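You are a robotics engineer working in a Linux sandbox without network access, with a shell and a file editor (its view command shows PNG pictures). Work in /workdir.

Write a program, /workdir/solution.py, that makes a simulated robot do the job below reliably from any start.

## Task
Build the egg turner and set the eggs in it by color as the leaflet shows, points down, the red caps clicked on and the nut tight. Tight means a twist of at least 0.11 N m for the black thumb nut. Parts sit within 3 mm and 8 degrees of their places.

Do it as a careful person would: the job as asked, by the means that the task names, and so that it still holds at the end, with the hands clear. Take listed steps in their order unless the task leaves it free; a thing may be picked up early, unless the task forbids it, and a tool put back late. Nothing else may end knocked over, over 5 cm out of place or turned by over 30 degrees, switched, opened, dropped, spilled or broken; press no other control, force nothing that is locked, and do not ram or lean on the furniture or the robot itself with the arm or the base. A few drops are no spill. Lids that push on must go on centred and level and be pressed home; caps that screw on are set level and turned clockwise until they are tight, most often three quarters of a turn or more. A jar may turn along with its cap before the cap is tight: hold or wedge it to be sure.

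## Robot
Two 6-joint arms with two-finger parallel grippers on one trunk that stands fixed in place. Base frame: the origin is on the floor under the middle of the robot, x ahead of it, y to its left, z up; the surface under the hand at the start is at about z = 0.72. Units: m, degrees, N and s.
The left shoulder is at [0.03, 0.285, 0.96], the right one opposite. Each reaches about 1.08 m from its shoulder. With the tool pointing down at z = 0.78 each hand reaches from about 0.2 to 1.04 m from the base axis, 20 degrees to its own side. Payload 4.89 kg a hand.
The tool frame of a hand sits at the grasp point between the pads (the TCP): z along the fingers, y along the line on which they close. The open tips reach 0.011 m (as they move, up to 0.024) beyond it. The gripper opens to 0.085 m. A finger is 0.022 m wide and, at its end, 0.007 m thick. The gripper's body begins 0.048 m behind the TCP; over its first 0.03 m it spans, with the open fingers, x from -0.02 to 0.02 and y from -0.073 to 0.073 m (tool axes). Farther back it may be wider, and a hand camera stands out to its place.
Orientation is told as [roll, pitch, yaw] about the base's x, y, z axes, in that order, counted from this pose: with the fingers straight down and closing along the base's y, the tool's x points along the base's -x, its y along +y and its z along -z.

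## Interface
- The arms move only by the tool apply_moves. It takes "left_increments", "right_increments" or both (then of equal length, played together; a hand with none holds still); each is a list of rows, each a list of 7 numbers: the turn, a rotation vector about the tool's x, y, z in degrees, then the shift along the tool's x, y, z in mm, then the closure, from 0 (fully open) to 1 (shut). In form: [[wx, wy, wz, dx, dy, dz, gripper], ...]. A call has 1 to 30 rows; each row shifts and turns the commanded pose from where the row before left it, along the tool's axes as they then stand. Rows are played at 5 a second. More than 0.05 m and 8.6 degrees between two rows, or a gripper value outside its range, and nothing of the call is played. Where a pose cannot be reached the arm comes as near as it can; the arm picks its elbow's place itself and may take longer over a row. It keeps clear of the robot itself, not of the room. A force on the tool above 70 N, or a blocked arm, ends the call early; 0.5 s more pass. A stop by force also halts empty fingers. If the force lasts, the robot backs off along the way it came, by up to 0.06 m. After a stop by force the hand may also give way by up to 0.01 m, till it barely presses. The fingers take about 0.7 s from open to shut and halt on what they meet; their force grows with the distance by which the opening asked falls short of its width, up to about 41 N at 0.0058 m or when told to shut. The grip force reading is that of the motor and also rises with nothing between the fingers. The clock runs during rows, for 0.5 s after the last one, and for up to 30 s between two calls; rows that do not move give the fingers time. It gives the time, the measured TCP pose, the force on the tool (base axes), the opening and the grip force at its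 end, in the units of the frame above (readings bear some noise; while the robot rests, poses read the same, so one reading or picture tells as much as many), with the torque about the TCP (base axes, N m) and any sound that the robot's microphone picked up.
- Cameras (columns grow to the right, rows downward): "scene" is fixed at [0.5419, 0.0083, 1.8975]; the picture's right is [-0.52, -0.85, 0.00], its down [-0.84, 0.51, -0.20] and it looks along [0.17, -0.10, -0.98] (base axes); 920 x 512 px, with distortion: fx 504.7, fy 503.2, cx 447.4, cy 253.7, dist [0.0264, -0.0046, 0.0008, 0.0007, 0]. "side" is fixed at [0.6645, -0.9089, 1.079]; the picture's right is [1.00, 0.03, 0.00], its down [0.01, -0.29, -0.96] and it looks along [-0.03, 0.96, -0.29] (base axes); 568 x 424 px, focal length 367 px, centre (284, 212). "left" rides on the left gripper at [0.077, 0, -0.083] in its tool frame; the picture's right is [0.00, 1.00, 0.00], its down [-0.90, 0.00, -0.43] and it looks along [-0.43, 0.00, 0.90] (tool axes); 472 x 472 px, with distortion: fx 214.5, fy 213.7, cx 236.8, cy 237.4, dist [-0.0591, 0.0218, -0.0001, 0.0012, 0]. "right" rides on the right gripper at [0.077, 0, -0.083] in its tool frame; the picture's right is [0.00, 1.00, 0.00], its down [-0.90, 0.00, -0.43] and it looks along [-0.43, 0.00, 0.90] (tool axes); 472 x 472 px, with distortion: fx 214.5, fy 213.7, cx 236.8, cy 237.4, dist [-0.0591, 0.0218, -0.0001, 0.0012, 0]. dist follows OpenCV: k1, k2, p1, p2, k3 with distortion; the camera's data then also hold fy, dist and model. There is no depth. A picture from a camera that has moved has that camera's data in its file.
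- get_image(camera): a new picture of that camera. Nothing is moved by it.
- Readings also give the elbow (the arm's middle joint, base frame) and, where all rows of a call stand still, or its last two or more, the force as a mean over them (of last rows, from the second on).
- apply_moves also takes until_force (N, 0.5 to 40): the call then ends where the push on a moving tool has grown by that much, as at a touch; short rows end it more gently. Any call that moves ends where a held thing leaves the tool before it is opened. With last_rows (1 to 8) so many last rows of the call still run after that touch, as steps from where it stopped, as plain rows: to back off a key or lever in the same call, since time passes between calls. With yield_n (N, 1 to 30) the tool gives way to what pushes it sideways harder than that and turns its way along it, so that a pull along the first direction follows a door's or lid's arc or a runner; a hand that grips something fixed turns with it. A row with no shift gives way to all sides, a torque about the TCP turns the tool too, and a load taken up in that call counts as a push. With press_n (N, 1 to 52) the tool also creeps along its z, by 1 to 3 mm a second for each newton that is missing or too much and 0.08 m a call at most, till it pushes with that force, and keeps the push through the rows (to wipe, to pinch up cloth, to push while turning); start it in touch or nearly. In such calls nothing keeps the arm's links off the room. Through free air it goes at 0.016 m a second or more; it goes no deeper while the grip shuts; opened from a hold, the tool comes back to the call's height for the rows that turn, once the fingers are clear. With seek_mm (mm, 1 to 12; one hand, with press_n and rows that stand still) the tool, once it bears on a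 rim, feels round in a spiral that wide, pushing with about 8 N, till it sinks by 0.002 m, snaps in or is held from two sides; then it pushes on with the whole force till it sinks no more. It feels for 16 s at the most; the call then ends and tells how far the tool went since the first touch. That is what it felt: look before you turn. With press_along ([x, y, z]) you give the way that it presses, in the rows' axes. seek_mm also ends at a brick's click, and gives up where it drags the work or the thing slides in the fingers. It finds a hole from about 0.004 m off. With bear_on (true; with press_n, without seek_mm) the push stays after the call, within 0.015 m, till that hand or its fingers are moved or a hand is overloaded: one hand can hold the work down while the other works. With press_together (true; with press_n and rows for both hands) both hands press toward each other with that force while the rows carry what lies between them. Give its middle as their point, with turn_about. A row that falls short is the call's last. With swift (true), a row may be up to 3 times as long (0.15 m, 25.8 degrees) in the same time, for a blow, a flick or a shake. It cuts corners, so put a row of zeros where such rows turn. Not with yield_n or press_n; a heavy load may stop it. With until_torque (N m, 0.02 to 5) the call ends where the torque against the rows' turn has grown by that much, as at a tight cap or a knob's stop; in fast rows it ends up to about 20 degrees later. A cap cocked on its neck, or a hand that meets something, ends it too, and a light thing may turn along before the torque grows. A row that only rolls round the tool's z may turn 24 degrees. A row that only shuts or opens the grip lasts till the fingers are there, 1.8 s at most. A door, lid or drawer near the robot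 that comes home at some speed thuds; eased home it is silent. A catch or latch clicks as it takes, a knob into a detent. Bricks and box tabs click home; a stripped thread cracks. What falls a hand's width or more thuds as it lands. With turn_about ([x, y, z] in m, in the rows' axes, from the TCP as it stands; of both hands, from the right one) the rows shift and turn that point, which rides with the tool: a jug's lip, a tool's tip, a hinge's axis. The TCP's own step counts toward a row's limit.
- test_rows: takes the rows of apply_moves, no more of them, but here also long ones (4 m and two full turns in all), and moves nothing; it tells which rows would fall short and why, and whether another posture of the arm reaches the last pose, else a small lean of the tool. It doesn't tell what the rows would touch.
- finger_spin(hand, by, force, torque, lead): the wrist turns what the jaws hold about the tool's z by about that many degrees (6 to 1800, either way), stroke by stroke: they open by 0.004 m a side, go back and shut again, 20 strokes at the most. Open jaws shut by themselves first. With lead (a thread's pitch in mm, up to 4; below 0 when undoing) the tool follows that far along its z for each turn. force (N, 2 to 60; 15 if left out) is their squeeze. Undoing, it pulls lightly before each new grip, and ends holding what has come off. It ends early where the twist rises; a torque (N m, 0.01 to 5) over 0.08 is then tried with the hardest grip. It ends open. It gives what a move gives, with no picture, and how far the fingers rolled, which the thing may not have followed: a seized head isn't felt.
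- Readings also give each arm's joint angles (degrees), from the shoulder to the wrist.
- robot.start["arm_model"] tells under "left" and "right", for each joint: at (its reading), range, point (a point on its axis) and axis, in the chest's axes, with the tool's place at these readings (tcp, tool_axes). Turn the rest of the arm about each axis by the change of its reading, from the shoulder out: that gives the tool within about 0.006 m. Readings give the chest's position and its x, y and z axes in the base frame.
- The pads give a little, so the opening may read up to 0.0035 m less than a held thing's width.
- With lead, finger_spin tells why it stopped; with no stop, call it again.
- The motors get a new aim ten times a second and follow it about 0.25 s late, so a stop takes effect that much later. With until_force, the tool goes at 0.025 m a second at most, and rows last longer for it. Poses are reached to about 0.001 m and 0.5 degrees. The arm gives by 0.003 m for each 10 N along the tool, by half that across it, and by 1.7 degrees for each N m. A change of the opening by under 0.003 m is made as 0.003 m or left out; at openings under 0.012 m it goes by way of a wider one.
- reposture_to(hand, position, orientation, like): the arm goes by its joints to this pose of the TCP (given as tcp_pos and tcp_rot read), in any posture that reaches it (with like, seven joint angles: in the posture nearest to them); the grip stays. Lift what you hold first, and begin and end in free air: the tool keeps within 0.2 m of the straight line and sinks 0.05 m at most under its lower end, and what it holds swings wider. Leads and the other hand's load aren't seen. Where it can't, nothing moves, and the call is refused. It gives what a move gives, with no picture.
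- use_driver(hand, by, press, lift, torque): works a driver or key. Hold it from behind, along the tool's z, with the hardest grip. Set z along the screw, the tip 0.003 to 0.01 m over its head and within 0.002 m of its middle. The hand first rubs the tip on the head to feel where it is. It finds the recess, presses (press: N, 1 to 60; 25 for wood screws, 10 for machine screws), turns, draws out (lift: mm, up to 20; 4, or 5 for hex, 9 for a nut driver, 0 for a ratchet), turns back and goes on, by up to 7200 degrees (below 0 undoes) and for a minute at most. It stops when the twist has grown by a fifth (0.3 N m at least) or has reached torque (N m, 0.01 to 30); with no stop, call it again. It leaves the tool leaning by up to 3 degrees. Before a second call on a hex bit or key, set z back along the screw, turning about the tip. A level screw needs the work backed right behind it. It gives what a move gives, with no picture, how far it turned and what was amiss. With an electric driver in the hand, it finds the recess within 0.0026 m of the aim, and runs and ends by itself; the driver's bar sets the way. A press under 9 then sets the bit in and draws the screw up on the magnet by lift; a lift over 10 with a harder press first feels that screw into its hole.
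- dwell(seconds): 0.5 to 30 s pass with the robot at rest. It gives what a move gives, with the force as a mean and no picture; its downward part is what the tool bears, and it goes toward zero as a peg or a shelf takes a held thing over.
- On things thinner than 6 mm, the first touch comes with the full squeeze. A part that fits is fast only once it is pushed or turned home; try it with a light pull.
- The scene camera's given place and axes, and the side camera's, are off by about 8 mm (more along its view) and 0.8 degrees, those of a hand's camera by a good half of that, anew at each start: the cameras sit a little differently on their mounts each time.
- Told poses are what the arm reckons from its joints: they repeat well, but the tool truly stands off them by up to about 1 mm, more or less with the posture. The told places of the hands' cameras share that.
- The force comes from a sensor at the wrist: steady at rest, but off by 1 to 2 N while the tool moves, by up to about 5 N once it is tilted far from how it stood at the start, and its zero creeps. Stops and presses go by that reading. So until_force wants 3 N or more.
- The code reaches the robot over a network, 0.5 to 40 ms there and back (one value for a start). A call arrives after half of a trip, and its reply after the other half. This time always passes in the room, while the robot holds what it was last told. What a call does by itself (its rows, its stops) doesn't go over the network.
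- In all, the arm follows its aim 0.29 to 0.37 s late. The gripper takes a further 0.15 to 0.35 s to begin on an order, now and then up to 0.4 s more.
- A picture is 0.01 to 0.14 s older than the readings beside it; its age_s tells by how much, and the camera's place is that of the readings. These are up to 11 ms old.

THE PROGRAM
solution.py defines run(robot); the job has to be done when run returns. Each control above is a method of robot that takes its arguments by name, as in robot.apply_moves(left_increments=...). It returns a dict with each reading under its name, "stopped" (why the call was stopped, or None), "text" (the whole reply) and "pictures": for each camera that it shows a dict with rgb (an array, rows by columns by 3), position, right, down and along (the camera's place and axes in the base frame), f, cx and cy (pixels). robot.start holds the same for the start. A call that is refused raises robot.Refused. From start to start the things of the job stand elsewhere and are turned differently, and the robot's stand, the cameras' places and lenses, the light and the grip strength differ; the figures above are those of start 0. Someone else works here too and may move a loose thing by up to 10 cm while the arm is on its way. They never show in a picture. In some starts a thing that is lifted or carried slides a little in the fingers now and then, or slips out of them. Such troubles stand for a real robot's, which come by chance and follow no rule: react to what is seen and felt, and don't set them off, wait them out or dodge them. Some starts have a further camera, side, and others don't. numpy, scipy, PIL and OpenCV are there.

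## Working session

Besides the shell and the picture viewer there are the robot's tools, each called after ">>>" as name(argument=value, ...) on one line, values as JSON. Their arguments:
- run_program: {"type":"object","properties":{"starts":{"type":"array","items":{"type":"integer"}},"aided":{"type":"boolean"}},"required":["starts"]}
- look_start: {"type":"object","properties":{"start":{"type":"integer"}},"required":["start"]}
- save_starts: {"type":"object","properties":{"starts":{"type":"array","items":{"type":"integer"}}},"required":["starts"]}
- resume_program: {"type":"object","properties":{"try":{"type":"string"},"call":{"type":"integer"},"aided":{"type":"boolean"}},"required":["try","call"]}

Start 0 reads:
time_s: 0.0
left_tcp_pos: [0.5311, 0.1796, 1.0257]
left_tcp_rot: [0.0, 0.0, 0.0]
left_ft_force: [0.0, 0.0, 0.0]
left_torque: [0.0, 0.0, 0.0]
left_opening: 0.0853
left_finger_force: 0.0
left_joint angles: [12.4, 5.0, 0.0, 102.1, 107.1, 90.0, 12.4]
left_elbow: [0.095, 0.405, 1.383]
right_tcp_pos: [0.5787, -0.3714, 0.998]
right_tcp_rot: [0.0, 0.1, 0.0]
right_ft_force: [0.0, 0.0, 0.0]
right_torque: [0.0, 0.0, 0.0]
right_opening: 0.0853
right_finger_force: 0.1
right_joint angles: [-9.5, 5.2, 0.0, 106.2, 111.3, 90.0, -9.5]
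right_elbow: [0.099, -0.4201, 1.3829]
chest position: [0.0001, -0.0, 0.9599]
chest axes: [[1.0, 0.0, 0.0], [0.0, 1.0, 0.0], [0.0, 0.0, 1.0]]
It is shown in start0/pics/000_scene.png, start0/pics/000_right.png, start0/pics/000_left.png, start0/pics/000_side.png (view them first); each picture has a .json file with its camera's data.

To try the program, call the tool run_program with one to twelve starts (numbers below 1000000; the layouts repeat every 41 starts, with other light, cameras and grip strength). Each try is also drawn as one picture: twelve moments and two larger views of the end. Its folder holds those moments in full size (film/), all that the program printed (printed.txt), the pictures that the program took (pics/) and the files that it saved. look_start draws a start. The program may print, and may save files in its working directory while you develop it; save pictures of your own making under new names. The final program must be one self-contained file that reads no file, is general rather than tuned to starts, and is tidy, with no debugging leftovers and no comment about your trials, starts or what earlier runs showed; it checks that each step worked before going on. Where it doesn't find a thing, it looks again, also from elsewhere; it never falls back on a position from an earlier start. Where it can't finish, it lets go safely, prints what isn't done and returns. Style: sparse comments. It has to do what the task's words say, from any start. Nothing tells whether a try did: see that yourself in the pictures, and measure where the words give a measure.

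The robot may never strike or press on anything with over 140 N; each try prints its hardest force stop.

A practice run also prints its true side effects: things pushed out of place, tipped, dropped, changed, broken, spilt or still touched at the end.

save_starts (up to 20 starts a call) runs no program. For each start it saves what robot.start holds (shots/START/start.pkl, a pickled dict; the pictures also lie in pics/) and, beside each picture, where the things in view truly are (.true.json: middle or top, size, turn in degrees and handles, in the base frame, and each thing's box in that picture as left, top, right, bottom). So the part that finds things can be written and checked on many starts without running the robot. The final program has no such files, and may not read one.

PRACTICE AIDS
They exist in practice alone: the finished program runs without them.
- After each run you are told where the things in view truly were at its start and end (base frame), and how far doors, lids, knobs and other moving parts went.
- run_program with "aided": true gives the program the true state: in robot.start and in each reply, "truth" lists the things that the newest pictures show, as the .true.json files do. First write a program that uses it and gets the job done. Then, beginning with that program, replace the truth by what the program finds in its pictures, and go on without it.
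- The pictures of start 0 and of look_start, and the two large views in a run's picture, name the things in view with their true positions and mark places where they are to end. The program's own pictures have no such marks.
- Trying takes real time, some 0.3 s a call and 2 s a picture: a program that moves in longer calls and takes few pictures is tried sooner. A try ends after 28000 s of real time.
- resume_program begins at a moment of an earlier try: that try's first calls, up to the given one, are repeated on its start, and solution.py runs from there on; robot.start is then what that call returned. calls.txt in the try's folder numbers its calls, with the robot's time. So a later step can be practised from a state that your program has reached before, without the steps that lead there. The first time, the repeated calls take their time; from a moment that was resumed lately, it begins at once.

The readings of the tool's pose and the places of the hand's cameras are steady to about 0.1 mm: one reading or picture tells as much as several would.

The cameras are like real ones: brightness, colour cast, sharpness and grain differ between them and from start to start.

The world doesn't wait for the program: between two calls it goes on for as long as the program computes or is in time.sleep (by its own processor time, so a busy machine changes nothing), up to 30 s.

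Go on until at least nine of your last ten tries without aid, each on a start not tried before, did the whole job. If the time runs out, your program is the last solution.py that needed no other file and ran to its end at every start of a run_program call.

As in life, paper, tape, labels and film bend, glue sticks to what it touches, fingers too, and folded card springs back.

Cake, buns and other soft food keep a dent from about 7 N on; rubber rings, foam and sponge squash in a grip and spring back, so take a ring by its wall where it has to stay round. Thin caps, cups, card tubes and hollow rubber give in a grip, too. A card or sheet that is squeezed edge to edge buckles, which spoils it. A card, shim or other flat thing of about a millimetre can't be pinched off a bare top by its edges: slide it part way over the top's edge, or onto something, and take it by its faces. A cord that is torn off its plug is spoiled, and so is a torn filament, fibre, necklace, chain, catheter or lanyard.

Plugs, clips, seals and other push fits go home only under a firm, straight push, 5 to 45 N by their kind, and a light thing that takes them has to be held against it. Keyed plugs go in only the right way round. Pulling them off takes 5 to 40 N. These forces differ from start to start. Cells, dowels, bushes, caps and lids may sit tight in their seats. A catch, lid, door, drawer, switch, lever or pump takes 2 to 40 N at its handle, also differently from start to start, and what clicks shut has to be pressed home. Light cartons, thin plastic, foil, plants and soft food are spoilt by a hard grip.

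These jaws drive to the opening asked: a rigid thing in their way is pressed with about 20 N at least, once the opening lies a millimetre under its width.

```bash
cd /workdir; ls -laR . | head -60; cat start0/pics/*.json; nproc; free -g; python3 -V
```

```text
.:
total 16
drwxr-xr-x  4 agent agent 4096 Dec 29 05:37 .
drwxr-xr-x 22 root  root  4096 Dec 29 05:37 ..
drwxr-xr-x  2 agent agent 4096 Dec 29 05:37 pics
drwxr-xr-x  3 agent agent 4096 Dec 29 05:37 start0

./pics:
total 8
drwxr-xr-x 2 agent agent 4096 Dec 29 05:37 .
drwxr-xr-x 4 agent agent 4096 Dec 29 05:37 ..

./start0:
total 12
drwxr-xr-x 3 agent agent 4096 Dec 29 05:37 .
drwxr-xr-x 4 agent agent 4096 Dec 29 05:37 ..
drwxr-xr-x 2 agent agent 4096 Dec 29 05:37 pics

./start0/pics:
total 1636
drwxr-xr-x 2 agent agent   4096 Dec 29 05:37 .
drwxr-xr-x 3 agent agent   4096 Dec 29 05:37 ..
-rw-r--r-- 1 agent agent    274 Jan  1  1970 000_left.json
-rw-r--r-- 1 agent agent 327601 Jan  1  1970 000_left.png
-rw-r--r-- 1 agent agent    275 Jan  1  1970 000_right.json
-rw-r--r-- 1 agent agent 269503 Jan  1  1970 000_right.png
-rw-r--r-- 1 agent agent    277 Jan  1  1970 000_scene.json
-rw-r--r-- 1 agent agent 671069 Jan  1  1970 000_scene.png
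-rw-r--r-- 1 agent agent    196 Jan  1  1970 000_side.json
-rw-r--r-- 1 agent agent 380926 Jan  1  1970 000_side.png
{"position": [0.4544, 0.179, 1.1092], "right": [0.0016, 1.0, 0.0001], "down": [0.9021, -0.0015, 0.4316], "along": [0.4316, -0.0006, -0.9021], "f": 214.5, "cx": 236.8, "cy": 237.4, "fy": 213.7, "dist": [-0.0591, 0.0218, -0.0001, 0.0012, 0], "model": "radial", "age_s": 0.111}{"position": [0.5028, -0.3712, 1.081], "right": [0.0014, 1.0, -0.0007], "down": [0.9027, -0.001, 0.4304], "along": [0.4304, -0.0013, -0.9027], "f": 214.5, "cx": 236.8, "cy": 237.4, "fy": 213.7, "dist": [-0.0591, 0.0218, -0.0001, 0.0012, 0], "model": "radial", "age_s": 0.108}{"position": [0.5419, 0.0083, 1.8975], "right": [-0.5237, -0.8519, 0.0], "down": [-0.8355, 0.5137, -0.1951], "along": [0.1662, -0.1022, -0.9808], "f": 504.7, "cx": 447.4, "cy": 253.7, "fy": 503.2, "dist": [0.0264, -0.0046, 0.0008, 0.0007, 0], "model": "radial", "age_s": 0.128}{"position": [0.6645, -0.9089, 1.079], "right": [0.9995, 0.0321, 0.0], "down": [0.0093, -0.2883, -0.9575], "along": [-0.0307, 0.957, -0.2884], "f": 367.1, "cx": 284.0, "cy": 212.0, "age_s": 0.124}2
               total        used        free      shared  buff/cache   available
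Mem:               3           0           3           0           0           3
Swap:              0           0           0
Python 3.13.15
```

View /workdir/start0/pics/000_scene.png

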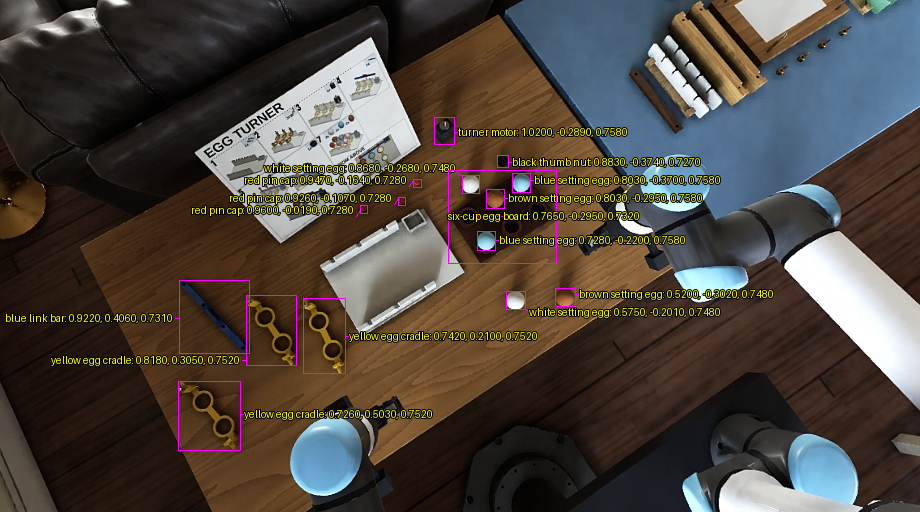

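View /workdir/start0/pics/000_right.png

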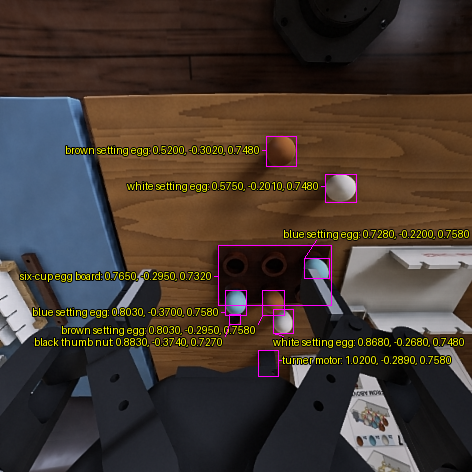

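View /workdir/start0/pics/000_left.png

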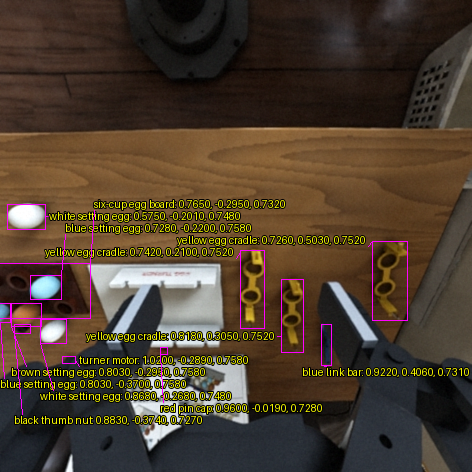

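View /workdir/start0/pics/000_side.png

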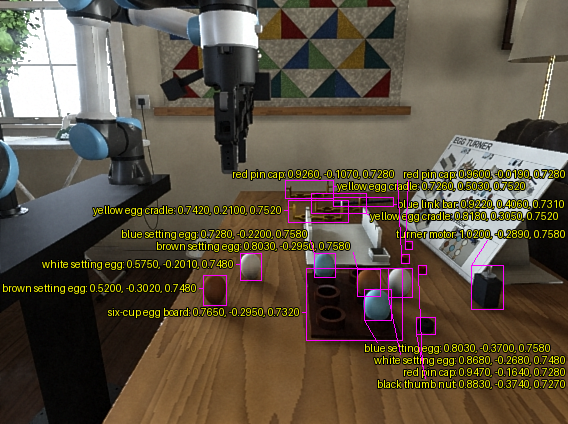

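>>> save_starts(starts=[0,1,2,3,4,5,6,7,8,9,10,11,12,13,14,15,16,17,18,19])

```text
shots/0: start.pkl, pics/000_scene.true.json, pics/000_right.true.json, pics/000_left.true.json, pics/000_side.true.json
shots/1: start.pkl, pics/000_scene.true.json, pics/000_right.true.json, pics/000_left.true.json, pics/000_side.true.json
shots/2: start.pkl, pics/000_scene.true.json, pics/000_right.true.json, pics/000_left.true.json, pics/000_side.true.json
shots/3: start.pkl, pics/000_scene.true.json, pics/000_right.true.json, pics/000_left.true.json, pics/000_side.true.json
shots/4: start.pkl, pics/000_scene.true.json, pics/000_right.true.json, pics/000_left.true.json, pics/000_side.true.json
shots/5: start.pkl, pics/000_scene.true.json, pics/000_right.true.json, pics/000_left.true.json, pics/000_side.true.json
shots/6: start.pkl, pics/000_scene.true.json, pics/000_right.true.json, pics/000_left.true.json, pics/000_side.true.json
shots/7: start.pkl, pics/000_scene.true.json, pics/000_right.true.json, pics/000_left.true.json, pics/000_side.true.json
shots/8: start.pkl, pics/000_scene.true.json, pics/000_right.true.json, pics/000_left.true.json, pics/000_side.true.json
shots/9: start.pkl, pics/000_scene.true.json, pics/000_right.true.json, pics/000_left.true.json, pics/000_side.true.json
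shots/10: start.pkl, pics/000_scene.true.json, pics/000_right.true.json, pics/000_left.true.json, pics/000_side.true.json
shots/11: start.pkl, pics/000_scene.true.json, pics/000_right.true.json, pics/000_left.true.json, pics/000_side.true.json
shots/12: start.pkl, pics/000_scene.true.json, pics/000_right.true.json, pics/000_left.true.json, pics/000_side.true.json
shots/13: start.pkl, pics/000_scene.true.json, pics/000_right.true.json, pics/000_left.true.json, pics/000_side.true.json
shots/14: start.pkl, pics/000_scene.true.json, pics/000_right.true.json, pics/000_left.true.json, pics/000_side.true.json
shots/15: start.pkl, pics/000_scene.true.json, pics/000_right.true.json, pics/000_left.true.json, pics/000_side.true.json
shots/16: start.pkl, pics/000_scene.true.json, pics/000_right.true.json, pics/000_left.true.json, pics/000_side.true.json
shots/17: start.pkl, pics/000_scene.true.json, pics/000_right.true.json, pics/000_left.true.json, pics/000_side.true.json
shots/18: start.pkl, pics/000_scene.true.json, pics/000_right.true.json, pics/000_left.true.json, pics/000_side.true.json
shots/19: start.pkl, pics/000_scene.true.json, pics/000_right.true.json, pics/000_left.true.json, pics/000_side.true.json
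```

```bash
cd /workdir; ls -R shots/0; cat shots/0/pics/000_scene.true.json; echo; python3 -c "
import pickle
s=pickle.load(open('shots/0/start.pkl','rb'))
for k,v in s.items():
    if k=='pictures':
        for c,p in v.items(): print(c,{a:(b if a!='rgb' else b.shape) for a,b in p.items()})
    else: print(k,repr(v))
"; pip list 2>/dev/null
```

```text
shots/0:
pics
start.pkl

shots/0/pics:
000_left.json
000_left.png
000_left.true.json
000_right.json
000_right.png
000_right.true.json
000_scene.json
000_scene.png
000_scene.true.json
000_side.json
000_side.png
000_side.true.json
{"time_s": 0.0, "things": [{"name": "yellow egg cradle", "centre": [0.742, 0.21, 0.752], "size": [0.046, 0.188, 0.064], "yaw": -94.0, "tilt": 0, "foot_top_z": [0.72, 0.784], "box": [303, 298, 345, 373]}, {"name": "yellow egg cradle", "centre": [0.818, 0.305, 0.752], "size": [0.046, 0.188, 0.064], "yaw": -86.0, "tilt": 0, "foot_top_z": [0.72, 0.784], "box": [246, 295, 296, 365]}, {"name": "yellow egg cradle", "centre": [0.726, 0.503, 0.752], "size": [0.046, 0.188, 0.064], "yaw": -79.0, "tilt": 0, "foot_top_z": [0.72, 0.784], "box": [178, 381, 240, 450]}, {"name": "turner motor", "centre": [1.02, -0.289, 0.758], "size": [0.04, 0.03, 0.076], "yaw": 98.0, "tilt": 0, "foot_top_z": [0.72, 0.796], "box": [434, 117, 454, 144]}, {"name": "blue link bar", "centre": [0.922, 0.406, 0.731], "size": [0.228, 0.014, 0.022], "yaw": -167.0, "tilt": 0, "foot_top_z": [0.72, 0.742], "box": [179, 280, 249, 353]}, {"name": "brown setting egg", "centre": [0.803, -0.295, 0.758], "size": [0.043, 0.043, 0.057], "yaw": -90.0, "tilt": 0, "foot_top_z": [0.73, 0.787], "box": [486, 189, 504, 208]}, {"name": "brown setting egg", "centre": [0.52, -0.302, 0.748], "size": [0.043, 0.043, 0.057], "yaw": 93.0, "tilt": 0, "foot_top_z":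 [0.72, 0.777], "box": [555, 288, 575, 306]}, {"name": "blue setting egg", "centre": [0.728, -0.22, 0.758], "size": [0.043, 0.043, 0.057], "yaw": -90.0, "tilt": 0, "foot_top_z": [0.73, 0.787], "box": [477, 231, 495, 250]}, {"name": "blue setting egg", "centre": [0.803, -0.37, 0.758], "size": [0.043, 0.043, 0.057], "yaw": -90.0, "tilt": 0, "foot_top_z": [0.73, 0.787], "box": [512, 173, 530, 192]}, {"name": "white setting egg", "centre": [0.868, -0.268, 0.748], "size": [0.043, 0.043, 0.057], "yaw": 109.0, "tilt": 0, "foot_top_z": [0.72, 0.777], "box": [462, 175, 479, 193]}, {"name": "white setting egg", "centre": [0.575, -0.201, 0.748], "size": [0.043, 0.043, 0.057], "yaw": -72.0, "tilt": 0, "foot_top_z": [0.72, 0.777], "box": [506, 291, 525, 309]}, {"name": "red pin cap", "centre": [0.96, -0.019, 0.728], "size": [0.016, 0.016, 0.016], "yaw": 59.0, "tilt": 0, "foot_top_z": [0.72, 0.736], "box": [360, 205, 367, 213]}, {"name": "red pin cap", "centre": [0.926, -0.107, 0.728], "size": [0.016, 0.016, 0.016], "yaw": -85.0, "tilt": 0, "foot_top_z": [0.72, 0.736], "box": [398, 197, 405, 205]}, {"name": "red pin cap", "centre": [0.947, -0.164, 0.728], "size": [0.016, 0.016, 0.016], "yaw": 133.0, "tilt": 0, "foot_top_z": [0.72, 0.736], "box": [413, 179, 421, 187]}, {"name": "black thumb nut", "centre": [0.883, -0.374, 0.727], "size": [0.026, 0.026, 0.014], "yaw": 156.0, "tilt": 0, "foot_top_z": [0.72, 0.734], "box": [497, 155, 508, 167]}, {"name": "six-cup egg board", "centre": [0.765, -0.295, 0.732], "size": [0.22, 0.144, 0.024], "yaw": -90.0, "tilt": 0, "foot_top_z": [0.72, 0.744], "box": [448, 170, 556, 263]}]}
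stopped None
text 'time_s: 0.0\nleft_tcp_pos: [0.5311, 0.1796, 1.0257]\nleft_tcp_rot: [0.0, 0.0, 0.0]\nleft_ft_force: [0.0, 0.0, 0.0]\nleft_torque: [0.0, 0.0, 0.0]\nleft_opening: 0.0853\nleft_finger_force: 0.0\nleft_joint angles: [12.4, 5.0, 0.0, 102.1, 107.1, 90.0, 12.4]\nleft_elbow: [0.095, 0.405, 1.383]\nright_tcp_pos: [0.5787, -0.3714, 0.998]\nright_tcp_rot: [0.0, 0.1, 0.0]\nright_ft_force: [0.0, 0.0, 0.0]\nright_torque: [0.0, 0.0, 0.0]\nright_opening: 0.0853\nright_finger_force: 0.1\nright_joint angles: [-9.5, 5.2, 0.0, 106.2, 111.3, 90.0, -9.5]\nright_elbow: [0.099, -0.4201, 1.3829]\nchest position: [0.0001, -0.0, 0.9599]\nchest axes: [[1.0, 0.0, 0.0], [0.0, 1.0, 0.0], [0.0, 0.0, 1.0]]'
time_s 0.0
left_tcp_pos [0.5311, 0.1796, 1.0257]
left_tcp_rot [0.0, 0.0, 0.0]
left_ft_force [0.0, 0.0, 0.0]
left_torque [0.0, 0.0, 0.0]
left_opening 0.0853
left_finger_force 0.0
left_joint angles [12.4, 5.0, 0.0, 102.1, 107.1, 90.0, 12.4]
left_elbow [0.095, 0.405, 1.383]
right_tcp_pos [0.5787, -0.3714, 0.998]
right_tcp_rot [0.0, 0.1, 0.0]
right_ft_force [0.0, 0.0, 0.0]
right_torque [0.0, 0.0, 0.0]
right_opening 0.0853
right_finger_force 0.1
right_joint angles [-9.5, 5.2, 0.0, 106.2, 111.3, 90.0, -9.5]
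right_elbow [0.099, -0.4201, 1.3829]
chest position [0.0001, -0.0, 0.9599]
chest axes [[1.0, 0.0, 0.0], [0.0, 1.0, 0.0], [0.0, 0.0, 1.0]]
scene {'position': array([0.5419, 0.0083, 1.8975]), 'right': array([-0.5237, -0.8519,  0.    ]), 'down': array([-0.8355,  0.5137, -0.1951]), 'along': array([ 0.1662, -0.1022, -0.9808]), 'f': 504.7, 'cx': 447.4, 'cy': 253.7, 'fy': 503.2, 'dist': array([ 0.0264, -0.0046,  0.0008,  0.0007,  0.    ]), 'model': 'radial', 'age_s': 0.128, 'rgb': (512, 920, 3)}
right {'position': array([ 0.5028, -0.3712,  1.081 ]), 'right': array([ 1.4e-03,  1.0e+00, -7.0e-04]), 'down': array([ 0.9027, -0.001 ,  0.4304]), 'along': array([ 0.4304, -0.0013, -0.9027]), 'f': 214.5, 'cx': 236.8, 'cy': 237.4, 'fy': 213.7, 'dist': array([-0.0591,  0.0218, -0.0001,  0.0012,  0.    ]), 'model': 'radial', 'age_s': 0.108, 'rgb': (472, 472, 3)}
left {'position': array([0.4544, 0.179 , 1.1092]), 'right': array([1.6e-03, 1.0e+00, 1.0e-04]), 'down': array([ 0.9021, -0.0015,  0.4316]), 'along': array([ 4.316e-01, -6.000e-04, -9.021e-01]), 'f': 214.5, 'cx': 236.8, 'cy': 237.4, 'fy': 213.7, 'dist': array([-0.0591,  0.0218, -0.0001,  0.0012,  0.    ]), 'model': 'radial', 'age_s': 0.111, 'rgb': (472, 472, 3)}
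side {'position': array([ 0.6645, -0.9089,  1.079 ]), 'right': array([0.9995, 0.0321, 0.    ]), 'down': array([ 0.0093, -0.2883, -0.9575]), 'along': array([-0.0307,  0.957 , -0.2884]), 'f': 367.1, 'cx': 284.0, 'cy': 212.0, 'age_s': 0.124, 'rgb': (424, 568, 3)}
arm_model {'left': {'at': [12.38, 5.01, 0.0, 102.14, 107.14, 90.01, 12.36], 'range': [[-170.0, 170.0], [-95.0, 112.0], [0.0, 0.0], [2.0, 164.0], [-66.0, 273.0], [-170.0, 170.0], [-175.0, 175.0]], 'point': [[0.06, 0.42, 0.0], [0.0304, 0.2852, 0.0], [0.0304, 0.2852, 0.0], [0.0947, 0.4052, 0.4234], [0.4606, 0.3249, 0.3078], [0.4334, 0.2008, 0.3078], [0.531, 0.1794, 0.2078]], 'axis': [[0.0, 0.0, -1.0], [0.2144, 0.9767, 0.0], [0.0, 0.0, 0.0], [0.2144, 0.9767, 0.0], [-0.2144, -0.9767, 0.0], [0.9767, -0.2144, -0.0001], [0.0001, -0.0002, 1.0]], 'slides': [False, False, False, False, False, False, False], 'tcp': [0.531, 0.1795, 0.0658], 'tool_axes': [[-1.0, 0.0004, 0.0001], [0.0004, 1.0, 0.0002], [-0.0001, 0.0002, -1.0]]}, 'right': {'at': [-9.52, 5.23, 0.0, 106.15, 111.3, 90.05, -9.5], 'range': [[-170.0, 170.0], [-95.0, 112.0], [0.0, 0.0], [2.0, 164.0], [-66.0, 273.0], [-170.0, 170.0], [-175.0, 175.0]], 'point': [[0.06, -0.42, 0.0], [0.0828, -0.2839, 0.0], [0.0828, -0.2839, 0.0], [0.0993, -0.4195, 0.4232], [0.4593, -0.4799, 0.2803], [0.4803, -0.3546, 0.2803], [0.5788, -0.3712, 0.1802]], 'axis': [[0.0, 0.0, 1.0], [0.1654, 0.9862, 0.0], [0.0, 0.0, 0.0], [0.1654, 0.9862, 0.0], [-0.1654, -0.9862, 0.0], [-0.9862, 0.1654, 0.0015], [-0.0016, -0.0006, -1.0]], 'slides': [False, False, False, False, False, False, False], 'tcp': [0.5786, -0.3713, 0.0381], 'tool_axes': [[-1.0, 0.0003, 0.0016], [0.0003, 1.0, -0.0006], [-0.0016, -0.0006, -1.0]]}}
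```

>>> save_starts(starts=[20,21,22,23,24,25,26,27,28,29,30,31,32,33,34,35,36,37,38,39])

```text
shots/20: start.pkl, pics/000_scene.true.json, pics/000_right.true.json, pics/000_left.true.json, pics/000_side.true.json
shots/21: start.pkl, pics/000_scene.true.json, pics/000_right.true.json, pics/000_left.true.json, pics/000_side.true.json
shots/22: start.pkl, pics/000_scene.true.json, pics/000_right.true.json, pics/000_left.true.json, pics/000_side.true.json
shots/23: start.pkl, pics/000_scene.true.json, pics/000_right.true.json, pics/000_left.true.json, pics/000_side.true.json
shots/24: start.pkl, pics/000_scene.true.json, pics/000_right.true.json, pics/000_left.true.json, pics/000_side.true.json
shots/25: start.pkl, pics/000_scene.true.json, pics/000_right.true.json, pics/000_left.true.json, pics/000_side.true.json
shots/26: start.pkl, pics/000_scene.true.json, pics/000_right.true.json, pics/000_left.true.json, pics/000_side.true.json
shots/27: start.pkl, pics/000_scene.true.json, pics/000_right.true.json, pics/000_left.true.json, pics/000_side.true.json
shots/28: start.pkl, pics/000_scene.true.json, pics/000_right.true.json, pics/000_left.true.json, pics/000_side.true.json
shots/29: start.pkl, pics/000_scene.true.json, pics/000_right.true.json, pics/000_left.true.json, pics/000_side.true.json
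shots/30: start.pkl, pics/000_scene.true.json, pics/000_right.true.json, pics/000_left.true.json, pics/000_side.true.json
shots/31: start.pkl, pics/000_scene.true.json, pics/000_right.true.json, pics/000_left.true.json, pics/000_side.true.json
shots/32: start.pkl, pics/000_scene.true.json, pics/000_right.true.json, pics/000_left.true.json, pics/000_side.true.json
shots/33: start.pkl, pics/000_scene.true.json, pics/000_right.true.json, pics/000_left.true.json, pics/000_side.true.json
shots/34: start.pkl, pics/000_scene.true.json, pics/000_right.true.json, pics/000_left.true.json, pics/000_side.true.json
shots/35: start.pkl, pics/000_scene.true.json, pics/000_right.true.json, pics/000_left.true.json, pics/000_side.true.json
shots/36: start.pkl, pics/000_scene.true.json, pics/000_right.true.json, pics/000_left.true.json, pics/000_side.true.json
shots/37: start.pkl, pics/000_scene.true.json, pics/000_right.true.json, pics/000_left.true.json, pics/000_side.true.json
shots/38: start.pkl, pics/000_scene.true.json, pics/000_right.true.json, pics/000_left.true.json, pics/000_side.true.json
shots/39: start.pkl, pics/000_scene.true.json, pics/000_right.true.json, pics/000_left.true.json, pics/000_side.true.json
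```

```bash
cd /workdir; python3 -c "
import numpy, scipy, cv2, PIL; print(numpy.__version__, scipy.__version__, cv2.__version__, PIL.__version__)
from PIL import Image
for g in range(2):
    im=Image.new('RGB',(1840,1536))
    for i in range(6):
        im.paste(Image.open(f'shots/{g*6+i+1}/pics/000_scene.png'),((i%2)*920,(i//2)*512))
    im.save(f'/tmp/m{g}.png')
"; python3 -c "import matplotlib" ; python3 -c "import mujoco"; which gcc
```

```text
2.3.5 1.16.1 4.12.0 12.3.0Traceback (most recent call last):
  File "<string>", line 1, in <module>
    import matplotlib
ModuleNotFoundError: No module named 'matplotlib'
which: no gcc in (/usr/local/sbin:/usr/local/bin:/usr/sbin:/usr/bin:/sbin:/bin)
```

View /tmp/m0.png

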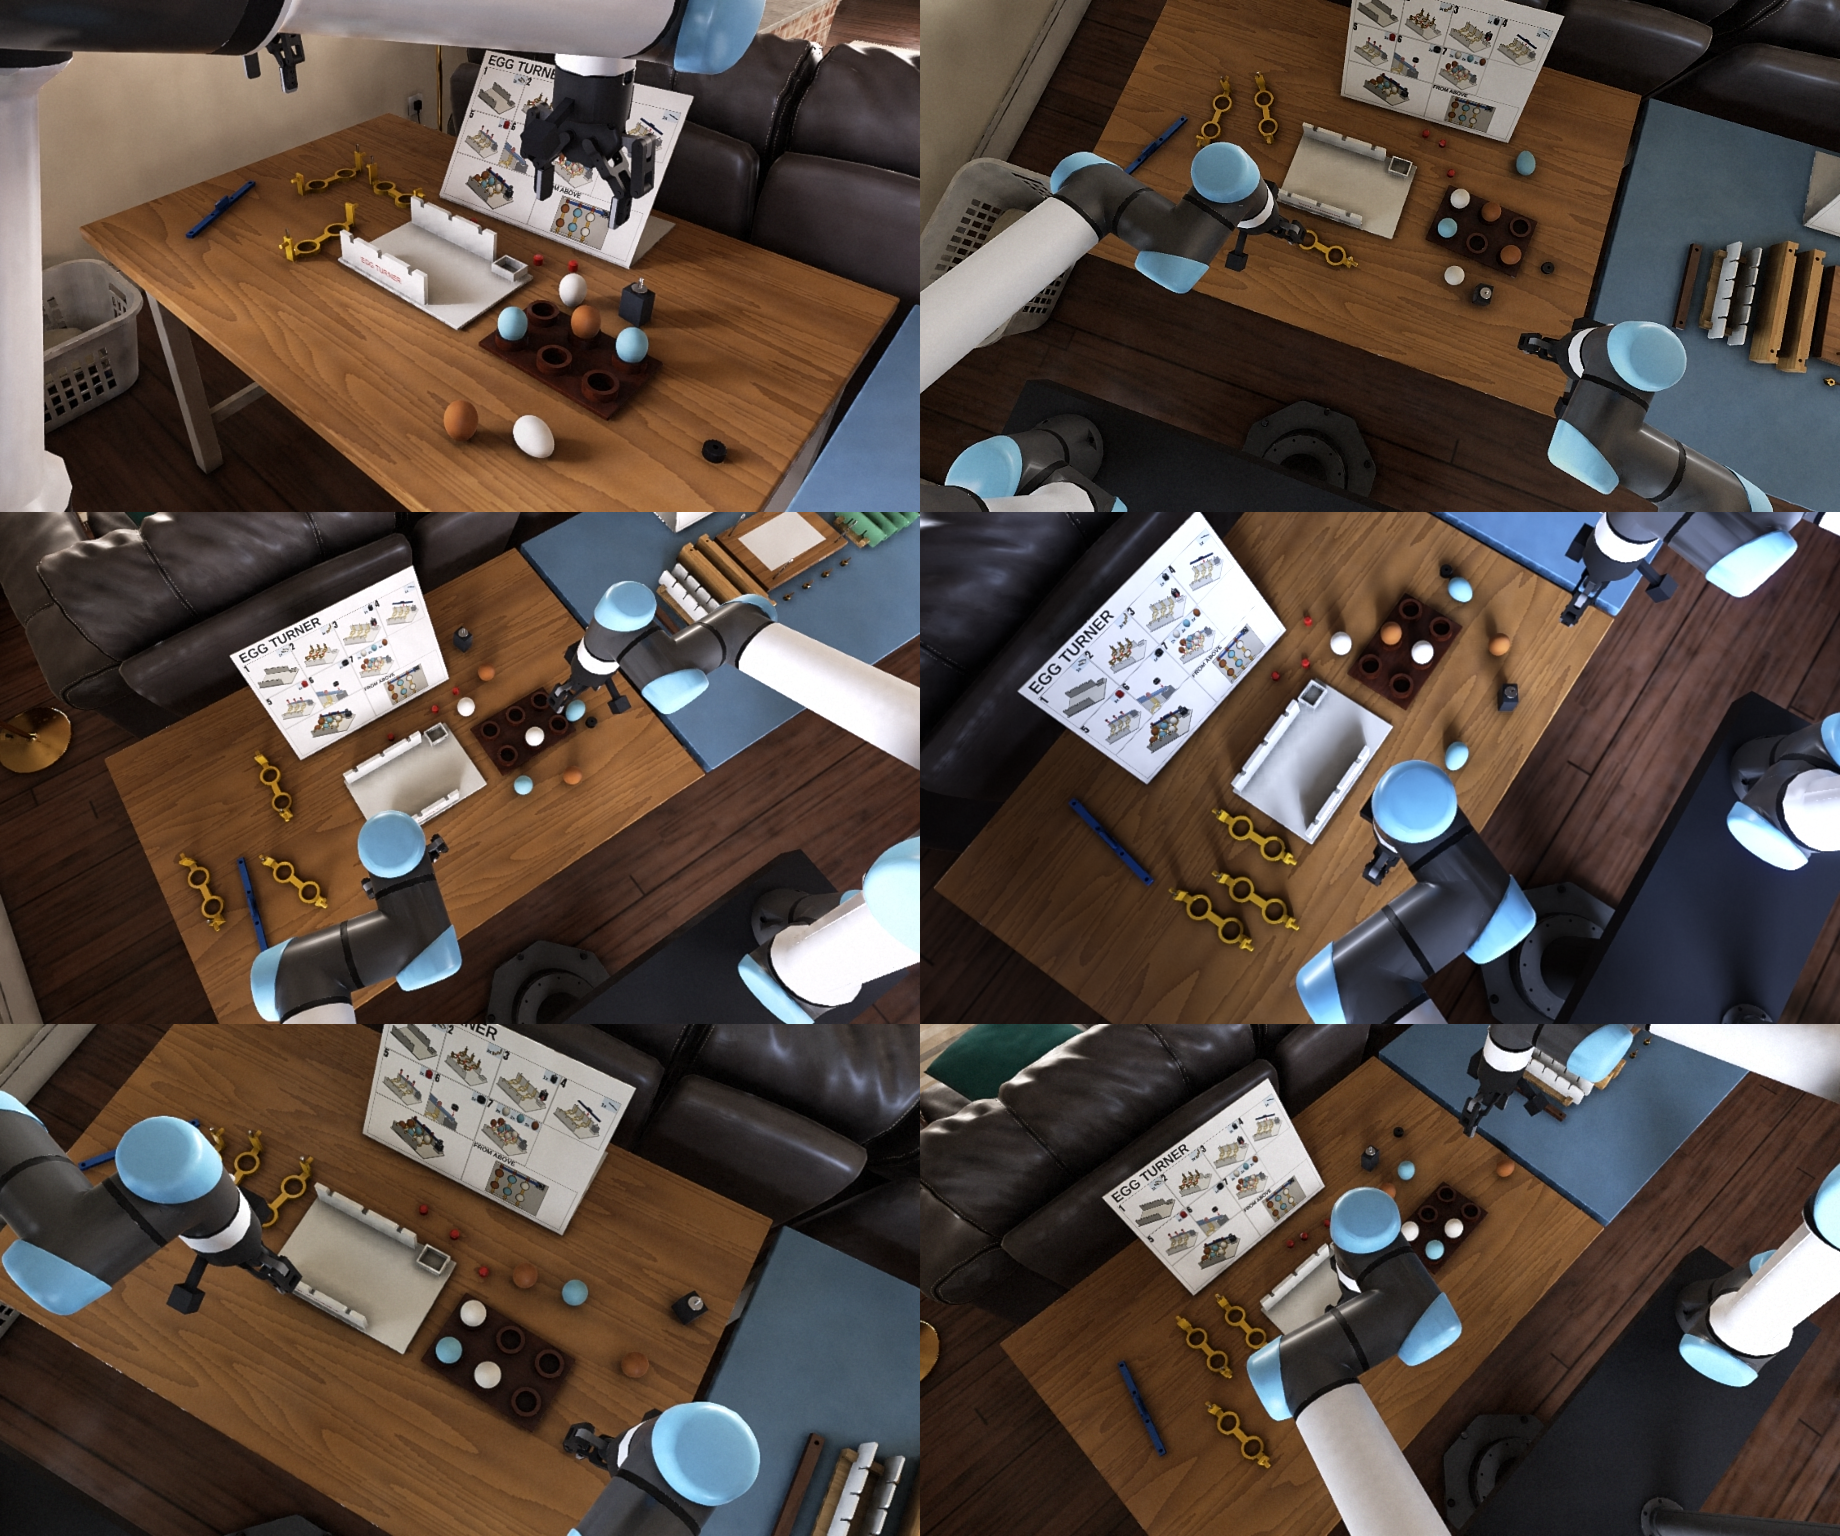

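```bash
cd /workdir; cat > stats.py <<'E'
import json,glob,pickle,numpy as np,collections
S=collections.defaultdict(list)
for s in range(40):
    th={}
    for f in glob.glob(f'shots/{s}/pics/*.true.json'):
        for t in json.load(open(f))['things']:
            th[(t['name'],tuple(t['centre']))]=t
    st=pickle.load(open(f'shots/{s}/start.pkl','rb'))
    b=[t for t in th.values() if 'board' in t['name']]
    print(s,len(th),b[0]['centre'],b[0]['yaw'],b[0]['foot_top_z'],st['left_tcp_pos'],st['right_tcp_pos'],st['chest position'],list(st['pictures']), np.round(st['pictures']['scene']['position'],2), st['pictures']['left']['f'],st['pictures']['right']['f'])
    for t in th.values(): S[t['name']].append(t['centre']+[t['yaw'],t['tilt']]+t['size'])
np.set_printoptions(precision=3,suppress=True,linewidth=200)
for k,v in S.items():
    v=np.array(v);print(k,len(v));print('  ',v.min(0));print('  ',v.max(0))
for k in ['yellow egg cradle','blue link bar','turner motor']: print(k,sorted(np.array(S[k])[:,3].astype(int).tolist()))
E
python3 stats.py
```

```text
0 16 [0.765, -0.295, 0.732] -90.0 [0.72, 0.744] [0.5311, 0.1796, 1.0257] [0.5787, -0.3714, 0.998] [0.0001, -0.0, 0.9599] ['scene', 'right', 'left', 'side'] [0.54 0.01 1.9 ] 214.5 214.5
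1 16 [0.765, -0.295, 0.732] -90.0 [0.72, 0.744] [0.637, 0.1754, 1.0576] [0.6667, -0.3439, 1.0302] [-0.0001, -0.0001, 0.9601] ['scene', 'right', 'left', 'side'] [ 0.09 -0.69  1.39] 214.5 214.5Traceback (most recent call last):
  File "/workdir/stats.py", line 10, in <module>
    print(s,len(th),b[0]['centre'],b[0]['yaw'],b[0]['foot_top_z'],st['left_tcp_pos'],st['right_tcp_pos'],st['chest position'],list(st['pictures']), np.round(st['pictures']['scene']['position'],2), st['pictures']['left']['f'],st['pictures']['right']['f'])
                    ~^^^
IndexError: list index out of range
```

```bash
cd /workdir; sed -i "s/b=\[t for t in th.values() if 'board' in t\['name'\]\]/b=[t for t in th.values() if 'board' in t['name']] or [dict(centre=0,yaw=0,foot_top_z=0)]/" stats.py; python3 stats.py; cat shots/2/pics/000_scene.true.json | head -c 1500
```

```text
0 16 [0.765, -0.295, 0.732] -90.0 [0.72, 0.744] [0.5311, 0.1796, 1.0257] [0.5787, -0.3714, 0.998] [0.0001, -0.0, 0.9599] ['scene', 'right', 'left', 'side'] [0.54 0.01 1.9 ] 214.5 214.5
1 16 [0.765, -0.295, 0.732] -90.0 [0.72, 0.744] [0.637, 0.1754, 1.0576] [0.6667, -0.3439, 1.0302] [-0.0001, -0.0001, 0.9601] ['scene', 'right', 'left', 'side'] [ 0.09 -0.69  1.39] 214.5 214.5
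2 16 0 0 0 [0.5778, 0.1626, 0.9808] [0.5298, -0.371, 0.9929] [-0.0001, 0.0001, 0.9601] ['scene', 'right', 'left', 'side'] [ 0.43 -0.08  1.84] 214.5 214.5
3 16 [0.715, -0.245, 0.732] -90.0 [0.72, 0.744] [0.5339, 0.17, 1.0014] [0.6552, -0.2856, 0.9677] [-0.0, 0.0001, 0.96] ['scene', 'right', 'left', 'side'] [0.43 0.18 1.85] 214.5 214.5
4 16 0 0 0 [0.5542, 0.0824, 1.0576] [0.5236, -0.3837, 1.0476] [0.0001, 0.0, 0.96] ['scene', 'right', 'left', 'side'] [0.54 0.19 1.9 ] 214.5 214.5
5 16 0 0 0 [0.5467, 0.1227, 1.0634] [0.55, -0.3785, 1.0504] [-0.0, 0.0, 0.9601] ['scene', 'right', 'left', 'side'] [ 0.42 -0.22  1.88] 214.5 214.5
6 16 [0.634, -0.212, 0.732] -86.0 [0.72, 0.744] [0.5405, 0.1481, 1.0691] [0.6411, -0.2801, 1.0632] [-0.0001, 0.0, 0.9601] ['scene', 'right', 'left', 'side'] [0.35 0.34 1.83] 214.5 214.5
7 16 [0.715, -0.245, 0.732] -90.0 [0.72, 0.744] [0.5325, 0.175, 1.0531] [0.6271, -0.3787, 1.0095] [0.0002, 0.0001, 0.9599] ['scene', 'right', 'left', 'side'] [0.41 0.22 1.85] 214.5 214.5
8 16 [0.765, -0.195, 0.732] -90.0 [0.72, 0.744] [0.6143, 0.1553, 0.9731] [0.7122, -0.2906, 0.9836] [0.0, 0.0001, 0.9601] ['scene', 'right', 'left', 'side'] [ 1.43 -0.42  1.4 ] 214.5 214.5
9 16 0 0 0 [0.6413, 0.2123, 1.0639] [0.6634, -0.4045, 1.0524] [-0.0, 0.0, 0.96] ['scene', 'right', 'left', 'side'] [ 0.51 -0.2   1.87] 214.5 214.5
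10 16 0 0 0 [0.5451, 0.1329, 0.9785] [0.6393, -0.3204, 1.029] [-0.0, 0.0, 0.9602] ['scene', 'right', 'left', 'side'] [0.43 0.09 1.93] 214.5 214.5
11 16 0 0 0 [0.6971, 0.207, 0.9877] [0.5379, -0.2826, 1.0289] [0.0003, -0.0001, 0.9601] ['scene', 'right', 'left', 'side'] [ 1.07 -0.58  1.42] 214.5 214.5
12 16 0 0 0 [0.6716, 0.1682, 1.0204] [0.6223, -0.3223, 0.9954] [0.0, -0.0002, 0.9601] ['scene', 'right', 'left', 'side'] [0.28 0.52 2.19] 214.5 214.5
13 16 0 0 0 [0.6413, 0.0832, 1.0132] [0.5213, -0.3327, 0.9763] [0.0002, 0.0, 0.9601] ['scene', 'right', 'left', 'side'] [ 0.17 -0.15  2.19] 214.5 214.5
14 16 0 0 0 [0.5246, 0.1972, 1.0143] [0.6737, -0.3882, 1.0528] [0.0001, -0.0001, 0.9601] ['scene', 'right', 'left', 'side'] [ 0.35 -0.01  1.84] 214.5 214.5
15 16 [0.777, -0.233, 0.732] -91.0 [0.72, 0.744] [0.5941, 0.2153, 1.0082] [0.6634, -0.3498, 1.0556] [-0.0001, -0.0001, 0.96] ['scene', 'right', 'left', 'side'] [0.46 0.3  1.84] 214.5 214.5
16 16 0 0 0 [0.6225, 0.2186, 1.0295] [0.557, -0.3844, 1.0093] [0.0, -0.0001, 0.9599] ['scene', 'right', 'left', 'side'] [0.45 0.15 1.9 ] 214.5 214.5
17 16 0 0 0 [0.6006, 0.1578, 1.0112] [0.5188, -0.3096, 1.075] [-0.0001, 0.0, 0.9602] ['scene', 'right', 'left', 'side'] [ 0.56 -0.64  1.67] 214.5 214.5
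18 16 0 0 0 [0.5808, 0.1542, 0.9847] [0.6541, -0.3224, 1.0298] [0.0, 0.0001, 0.9601] ['scene', 'right', 'left', 'side'] [0.29 0.02 2.17] 214.5 214.5
19 16 [0.766, -0.212, 0.732] -88.0 [0.72, 0.744] [0.5785, 0.1907, 1.031] [0.6828, -0.2817, 1.0405] [0.0, 0.0, 0.9599] ['scene', 'right', 'left', 'side'] [0.47 0.11 1.87] 214.5 214.5
20 16 0 0 0 [0.5403, 0.2773, 1.0651] [0.6215, -0.2132, 1.0635] [-0.0, 0.0001, 0.9599] ['scene', 'right', 'left', 'side'] [0.87 0.07 1.87] 214.5 214.5
21 16 [0.765, -0.295, 0.732] -90.0 [0.72, 0.744] [0.5408, 0.1449, 0.9808] [0.7017, -0.3619, 0.9966] [-0.0001, -0.0, 0.96] ['scene', 'right', 'left', 'side'] [0.41 0.08 1.89] 214.5 214.5
22 16 [0.765, -0.295, 0.732] -90.0 [0.72, 0.744] [0.5507, 0.1033, 1.0468] [0.5058, -0.3171, 1.009] [0.0, 0.0, 0.9599] ['scene', 'right', 'left', 'side'] [0.48 0.27 1.87] 214.5 214.5
23 16 [0.709, -0.268, 0.732] -91.0 [0.72, 0.744] [0.6479, 0.1137, 1.0047] [0.6186, -0.3316, 0.9932] [-0.0, 0.0001, 0.96] ['scene', 'right', 'left', 'side'] [1.02 0.03 1.86] 214.5 214.5
24 16 0 0 0 [0.5091, 0.4285, 1.0662] [0.5509, -0.1037, 1.0545] [0.0, -0.0001, 0.96] ['scene', 'right', 'left', 'side'] [0.14 0.47 2.25] 214.5 214.5
25 16 [0.636, -0.316, 0.732] -60.0 [0.72, 0.744] [0.5791, 0.1855, 1.0462] [0.5148, -0.3078, 1.0703] [-0.0, -0.0001, 0.96] ['scene', 'right', 'left', 'side'] [0.44 0.17 1.89] 214.5 214.5
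26 16 [0.765, -0.195, 0.732] -90.0 [0.72, 0.744] [0.5479, 0.1179, 1.0621] [0.6582, -0.2803, 1.0642] [-0.0, 0.0, 0.96] ['scene', 'right', 'left', 'side'] [0.42 0.13 1.96] 214.5 214.5
27 16 [0.669, -0.13, 0.732] -88.0 [0.72, 0.744] [0.7002, 0.3273, 1.0409] [0.5458, -0.2784, 1.0137] [0.0001, -0.0002, 0.9599] ['scene', 'right', 'left', 'side'] [0.4  0.01 1.85] 214.5 214.5
28 16 0 0 0 [0.5448, 0.3887, 1.0009] [0.5584, -0.0501, 1.0468] [0.0002, -0.0, 0.9601] ['scene', 'right', 'left', 'side'] [0.24 0.42 1.88] 214.5 214.5
29 16 0 0 0 [0.6617, 0.1358, 1.007] [0.5452, -0.3129, 0.9757] [0.0002, 0.0, 0.9599] ['scene', 'right', 'left', 'side'] [ 1.06 -0.03  1.86] 214.5 214.5
30 16 0 0 0 [0.6559, 0.2611, 0.9939] [0.5453, -0.2605, 1.0124] [-0.0, -0.0001, 0.9601] ['scene', 'right', 'left', 'side'] [0.51 0.15 1.88] 214.5 214.5
31 16 [0.615, -0.045, 0.732] -90.0 [0.72, 0.744] [0.595, 0.3748, 1.0664] [0.5403, -0.1484, 1.0533] [0.0, 0.0001, 0.9601] ['scene', 'right', 'left', 'side'] [0.25 0.06 1.83] 214.5 214.5
32 16 [0.689, -0.195, 0.732] -61.0 [0.72, 0.744] [0.5283, 0.1875, 1.0394] [0.6184, -0.2984, 0.9927] [-0.0001, -0.0001, 0.9601] ['scene', 'right', 'left', 'side'] [1.34 0.16 1.7 ] 214.5 214.5
33 16 0 0 0 [0.5939, 0.2405, 0.9841] [0.5879, -0.3733, 0.9942] [-0.0001, 0.0, 0.9599] ['scene', 'right', 'left', 'side'] [0.56 0.18 1.95] 214.5 214.5
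34 16 0 0 0 [0.682, 0.2463, 1.0401] [0.5801, -0.2579, 1.0425] [0.0, -0.0002, 0.9601] ['scene', 'right', 'left', 'side'] [0.71 0.21 2.33] 214.5 214.5
35 16 [0.742, -0.249, 0.732] -82.0 [0.72, 0.744] [0.5479, 0.1189, 1.0694] [0.7258, -0.3156, 0.9766] [-0.0002, 0.0001, 0.9602] ['scene', 'right', 'left', 'side'] [0.42 0.15 1.81] 214.5 214.5
36 16 [0.765, -0.195, 0.732] -90.0 [0.72, 0.744] [0.5241, 0.1989, 1.0718] [0.5149, -0.2213, 1.036] [0.0, -0.0001, 0.9599] ['scene', 'right', 'left', 'side'] [ 0.48 -0.06  1.84] 214.5 214.5
37 16 [0.7, -0.172, 0.732] -93.0 [0.72, 0.744] [0.5397, 0.1498, 1.0217] [0.6588, -0.3182, 1.0476] [-0.0002, 0.0001, 0.96] ['scene', 'right', 'left', 'side'] [0.31 0.32 1.85] 214.5 214.5
38 16 0 0 0 [0.5356, 0.166, 0.9734] [0.6453, -0.3786, 1.0492] [-0.0, 0.0003, 0.9599] ['scene', 'right', 'left', 'side'] [0.76 0.   1.87] 214.5 214.5
39 16 [0.609, 0.052, 0.732] -88.0 [0.72, 0.744] [0.404, 0.4859, 1.073] [0.6369, -0.064, 1.0042] [-0.0001, -0.0, 0.9599] ['scene', 'right', 'left', 'side'] [0.29 0.61 1.89] 214.5 214.5
yellow egg cradle 120
   [   0.464    0.054    0.752 -174.       0.       0.046    0.188    0.064]
   [  1.004   0.76    0.752 178.      0.      0.046   0.188   0.064]
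turner motor 40
   [   0.353   -0.478    0.758 -169.       0.       0.04     0.03     0.076]
   [  1.02    0.028   0.758 178.      0.      0.04    0.03    0.076]
blue link bar 40
   [   0.548    0.285    0.731 -174.       0.       0.228    0.014    0.022]
   [  1.019   0.838   0.731 179.      0.      0.228   0.014   0.022]
brown setting egg 80
   [   0.359   -0.54     0.741 -178.       0.       0.043    0.043    0.057]
   [  0.947   0.116   0.758 175.    113.      0.043   0.043   0.057]
blue setting egg 80
   [   0.485   -0.531    0.741 -155.       0.       0.043    0.043    0.057]
   [  1.013   0.176   0.76  176.    104.      0.043   0.043   0.057]
white setting egg 80
   [   0.391   -0.362    0.741 -176.       0.       0.043    0.043    0.057]
   [  0.943   0.141   0.758 178.     84.      0.043   0.043   0.057]
red pin cap 120
   [   0.726   -0.262    0.728 -176.       0.       0.016    0.016    0.016]
   [  1.009   0.292   0.728 177.      0.      0.016   0.016   0.016]
black thumb nut 40
   [   0.495   -0.527    0.727 -177.       0.       0.026    0.026    0.014]
   [  0.994  -0.003   0.727 178.      0.      0.026   0.026   0.014]
six-cup egg board 20
   [  0.609  -0.316   0.732 -93.      0.      0.22    0.144   0.024]
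   [  0.777   0.052   0.732 -60.      0.      0.22    0.144   0.024]
egg turner frame 20
   [  0.64    0.      0.751 -90.      0.      0.284   0.188   0.063]
   [  0.84    0.35    0.751 -90.      0.      0.284   0.188   0.063]
yellow egg cradle [-174, -119, -114, -111, -108, -108, -102, -101, -100, -100, -100, -100, -100, -98, -97, -96, -96, -95, -95, -95, -95, -94, -94, -93, -93, -93, -93, -93, -93, -92, -92, -92, -92, -92, -91, -91, -91, -91, -90, -90, -90, -90, -90, -89, -89, -89, -89, -89, -89, -89, -89, -88, -88, -88, -88, -88, -87, -87, -87, -87, -87, -87, -87, -86, -86, -85, -84, -84, -83, -82, -79, -77, -72, -68, -64, -61, -6, -5, 3, 6, 8, 16, 52, 52, 60, 73, 76, 77, 81, 83, 84, 85, 85, 85, 86, 86, 88, 89, 89, 89, 90, 91, 92, 93, 94, 95, 96, 96, 99, 100, 102, 102, 104, 111, 112, 126, 157, 168, 169, 178]
blue link bar [-174, -172, -167, -167, -159, -154, -153, -142, -132, -99, -36, -31, -30, -27, -26, -14, -10, -10, -7, -5, -3, -2, 0, 1, 9, 13, 14, 16, 16, 19, 22, 44, 48, 129, 145, 157, 164, 167, 179, 179]
turner motor [-169, -167, -165, -150, -150, -139, -121, -117, -112, -85, -81, -56, -35, -16, -7, -4, 3, 5, 9, 16, 16, 17, 23, 26, 36, 37, 38, 65, 77, 82, 87, 90, 98, 99, 139, 140, 144, 151, 165, 178]
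{"time_s": 0.0, "things": [{"name": "yellow egg cradle", "centre": [0.625, 0.103, 0.752], "size": [0.046, 0.188, 0.064], "yaw": 169.0, "tilt": 0, "foot_top_z": [0.72, 0.784], "box": [379, 230, 438, 268]}, {"name": "yellow egg cradle", "centre": [0.895, 0.345, 0.752], "size": [0.046, 0.188, 0.064], "yaw": -61.0, "tilt": 0, "foot_top_z": [0.72, 0.784], "box": [334, 71, 358, 144]}, {"name": "yellow egg cradle", "centre": [0.846, 0.453, 0.752], "size": [0.046, 0.188, 0.064], "yaw": -89.0, "tilt": 0, "foot_top_z": [0.72, 0.784], "box": [275, 76, 313, 147]}, {"name": "turner motor", "centre": [0.637, -0.271, 0.758], "size": [0.04, 0.03, 0.076], "yaw": 3.0, "tilt": 0, "foot_top_z": [0.72, 0.796], "box": [552, 283, 574, 306]}, {"name": "blue link bar", "centre": [0.715, 0.569, 0.731], "size": [0.228, 0.014, 0.022], "yaw": 157.0, "tilt": 0, "foot_top_z": [0.72, 0.742], "box": [204, 114, 268, 175]}, {"name": "brown setting egg", "centre": [0.821, -0.233, 0.758], "size": [0.043, 0.043, 0.057], "yaw": -95.0, "tilt": 0, "foot_top_z": [0.73, 0.787], "box": [562, 202, 581, 221]}, {"name": "brown setting egg", "centre": [0.74, -0.301, 0.758], "size": [0.043, 0.043, 0.057], "yaw": -95.0, "tilt": 0, "foot_top_z": [0.73, 0.787], "box": [580, 245, 601, 264]}, {"name": "blue setting egg", "centre": [0.753, -0.152, 0.758], "size": [0.043, 0.043, 0.057], "yaw": -95.0, "tilt": 0, "foot_top_z": [0.73, 0.787], "box": [518, 218, 537, 238]}, {"name": "blue setting egg", "centre": [0.968, -0.278, 0.742],
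```

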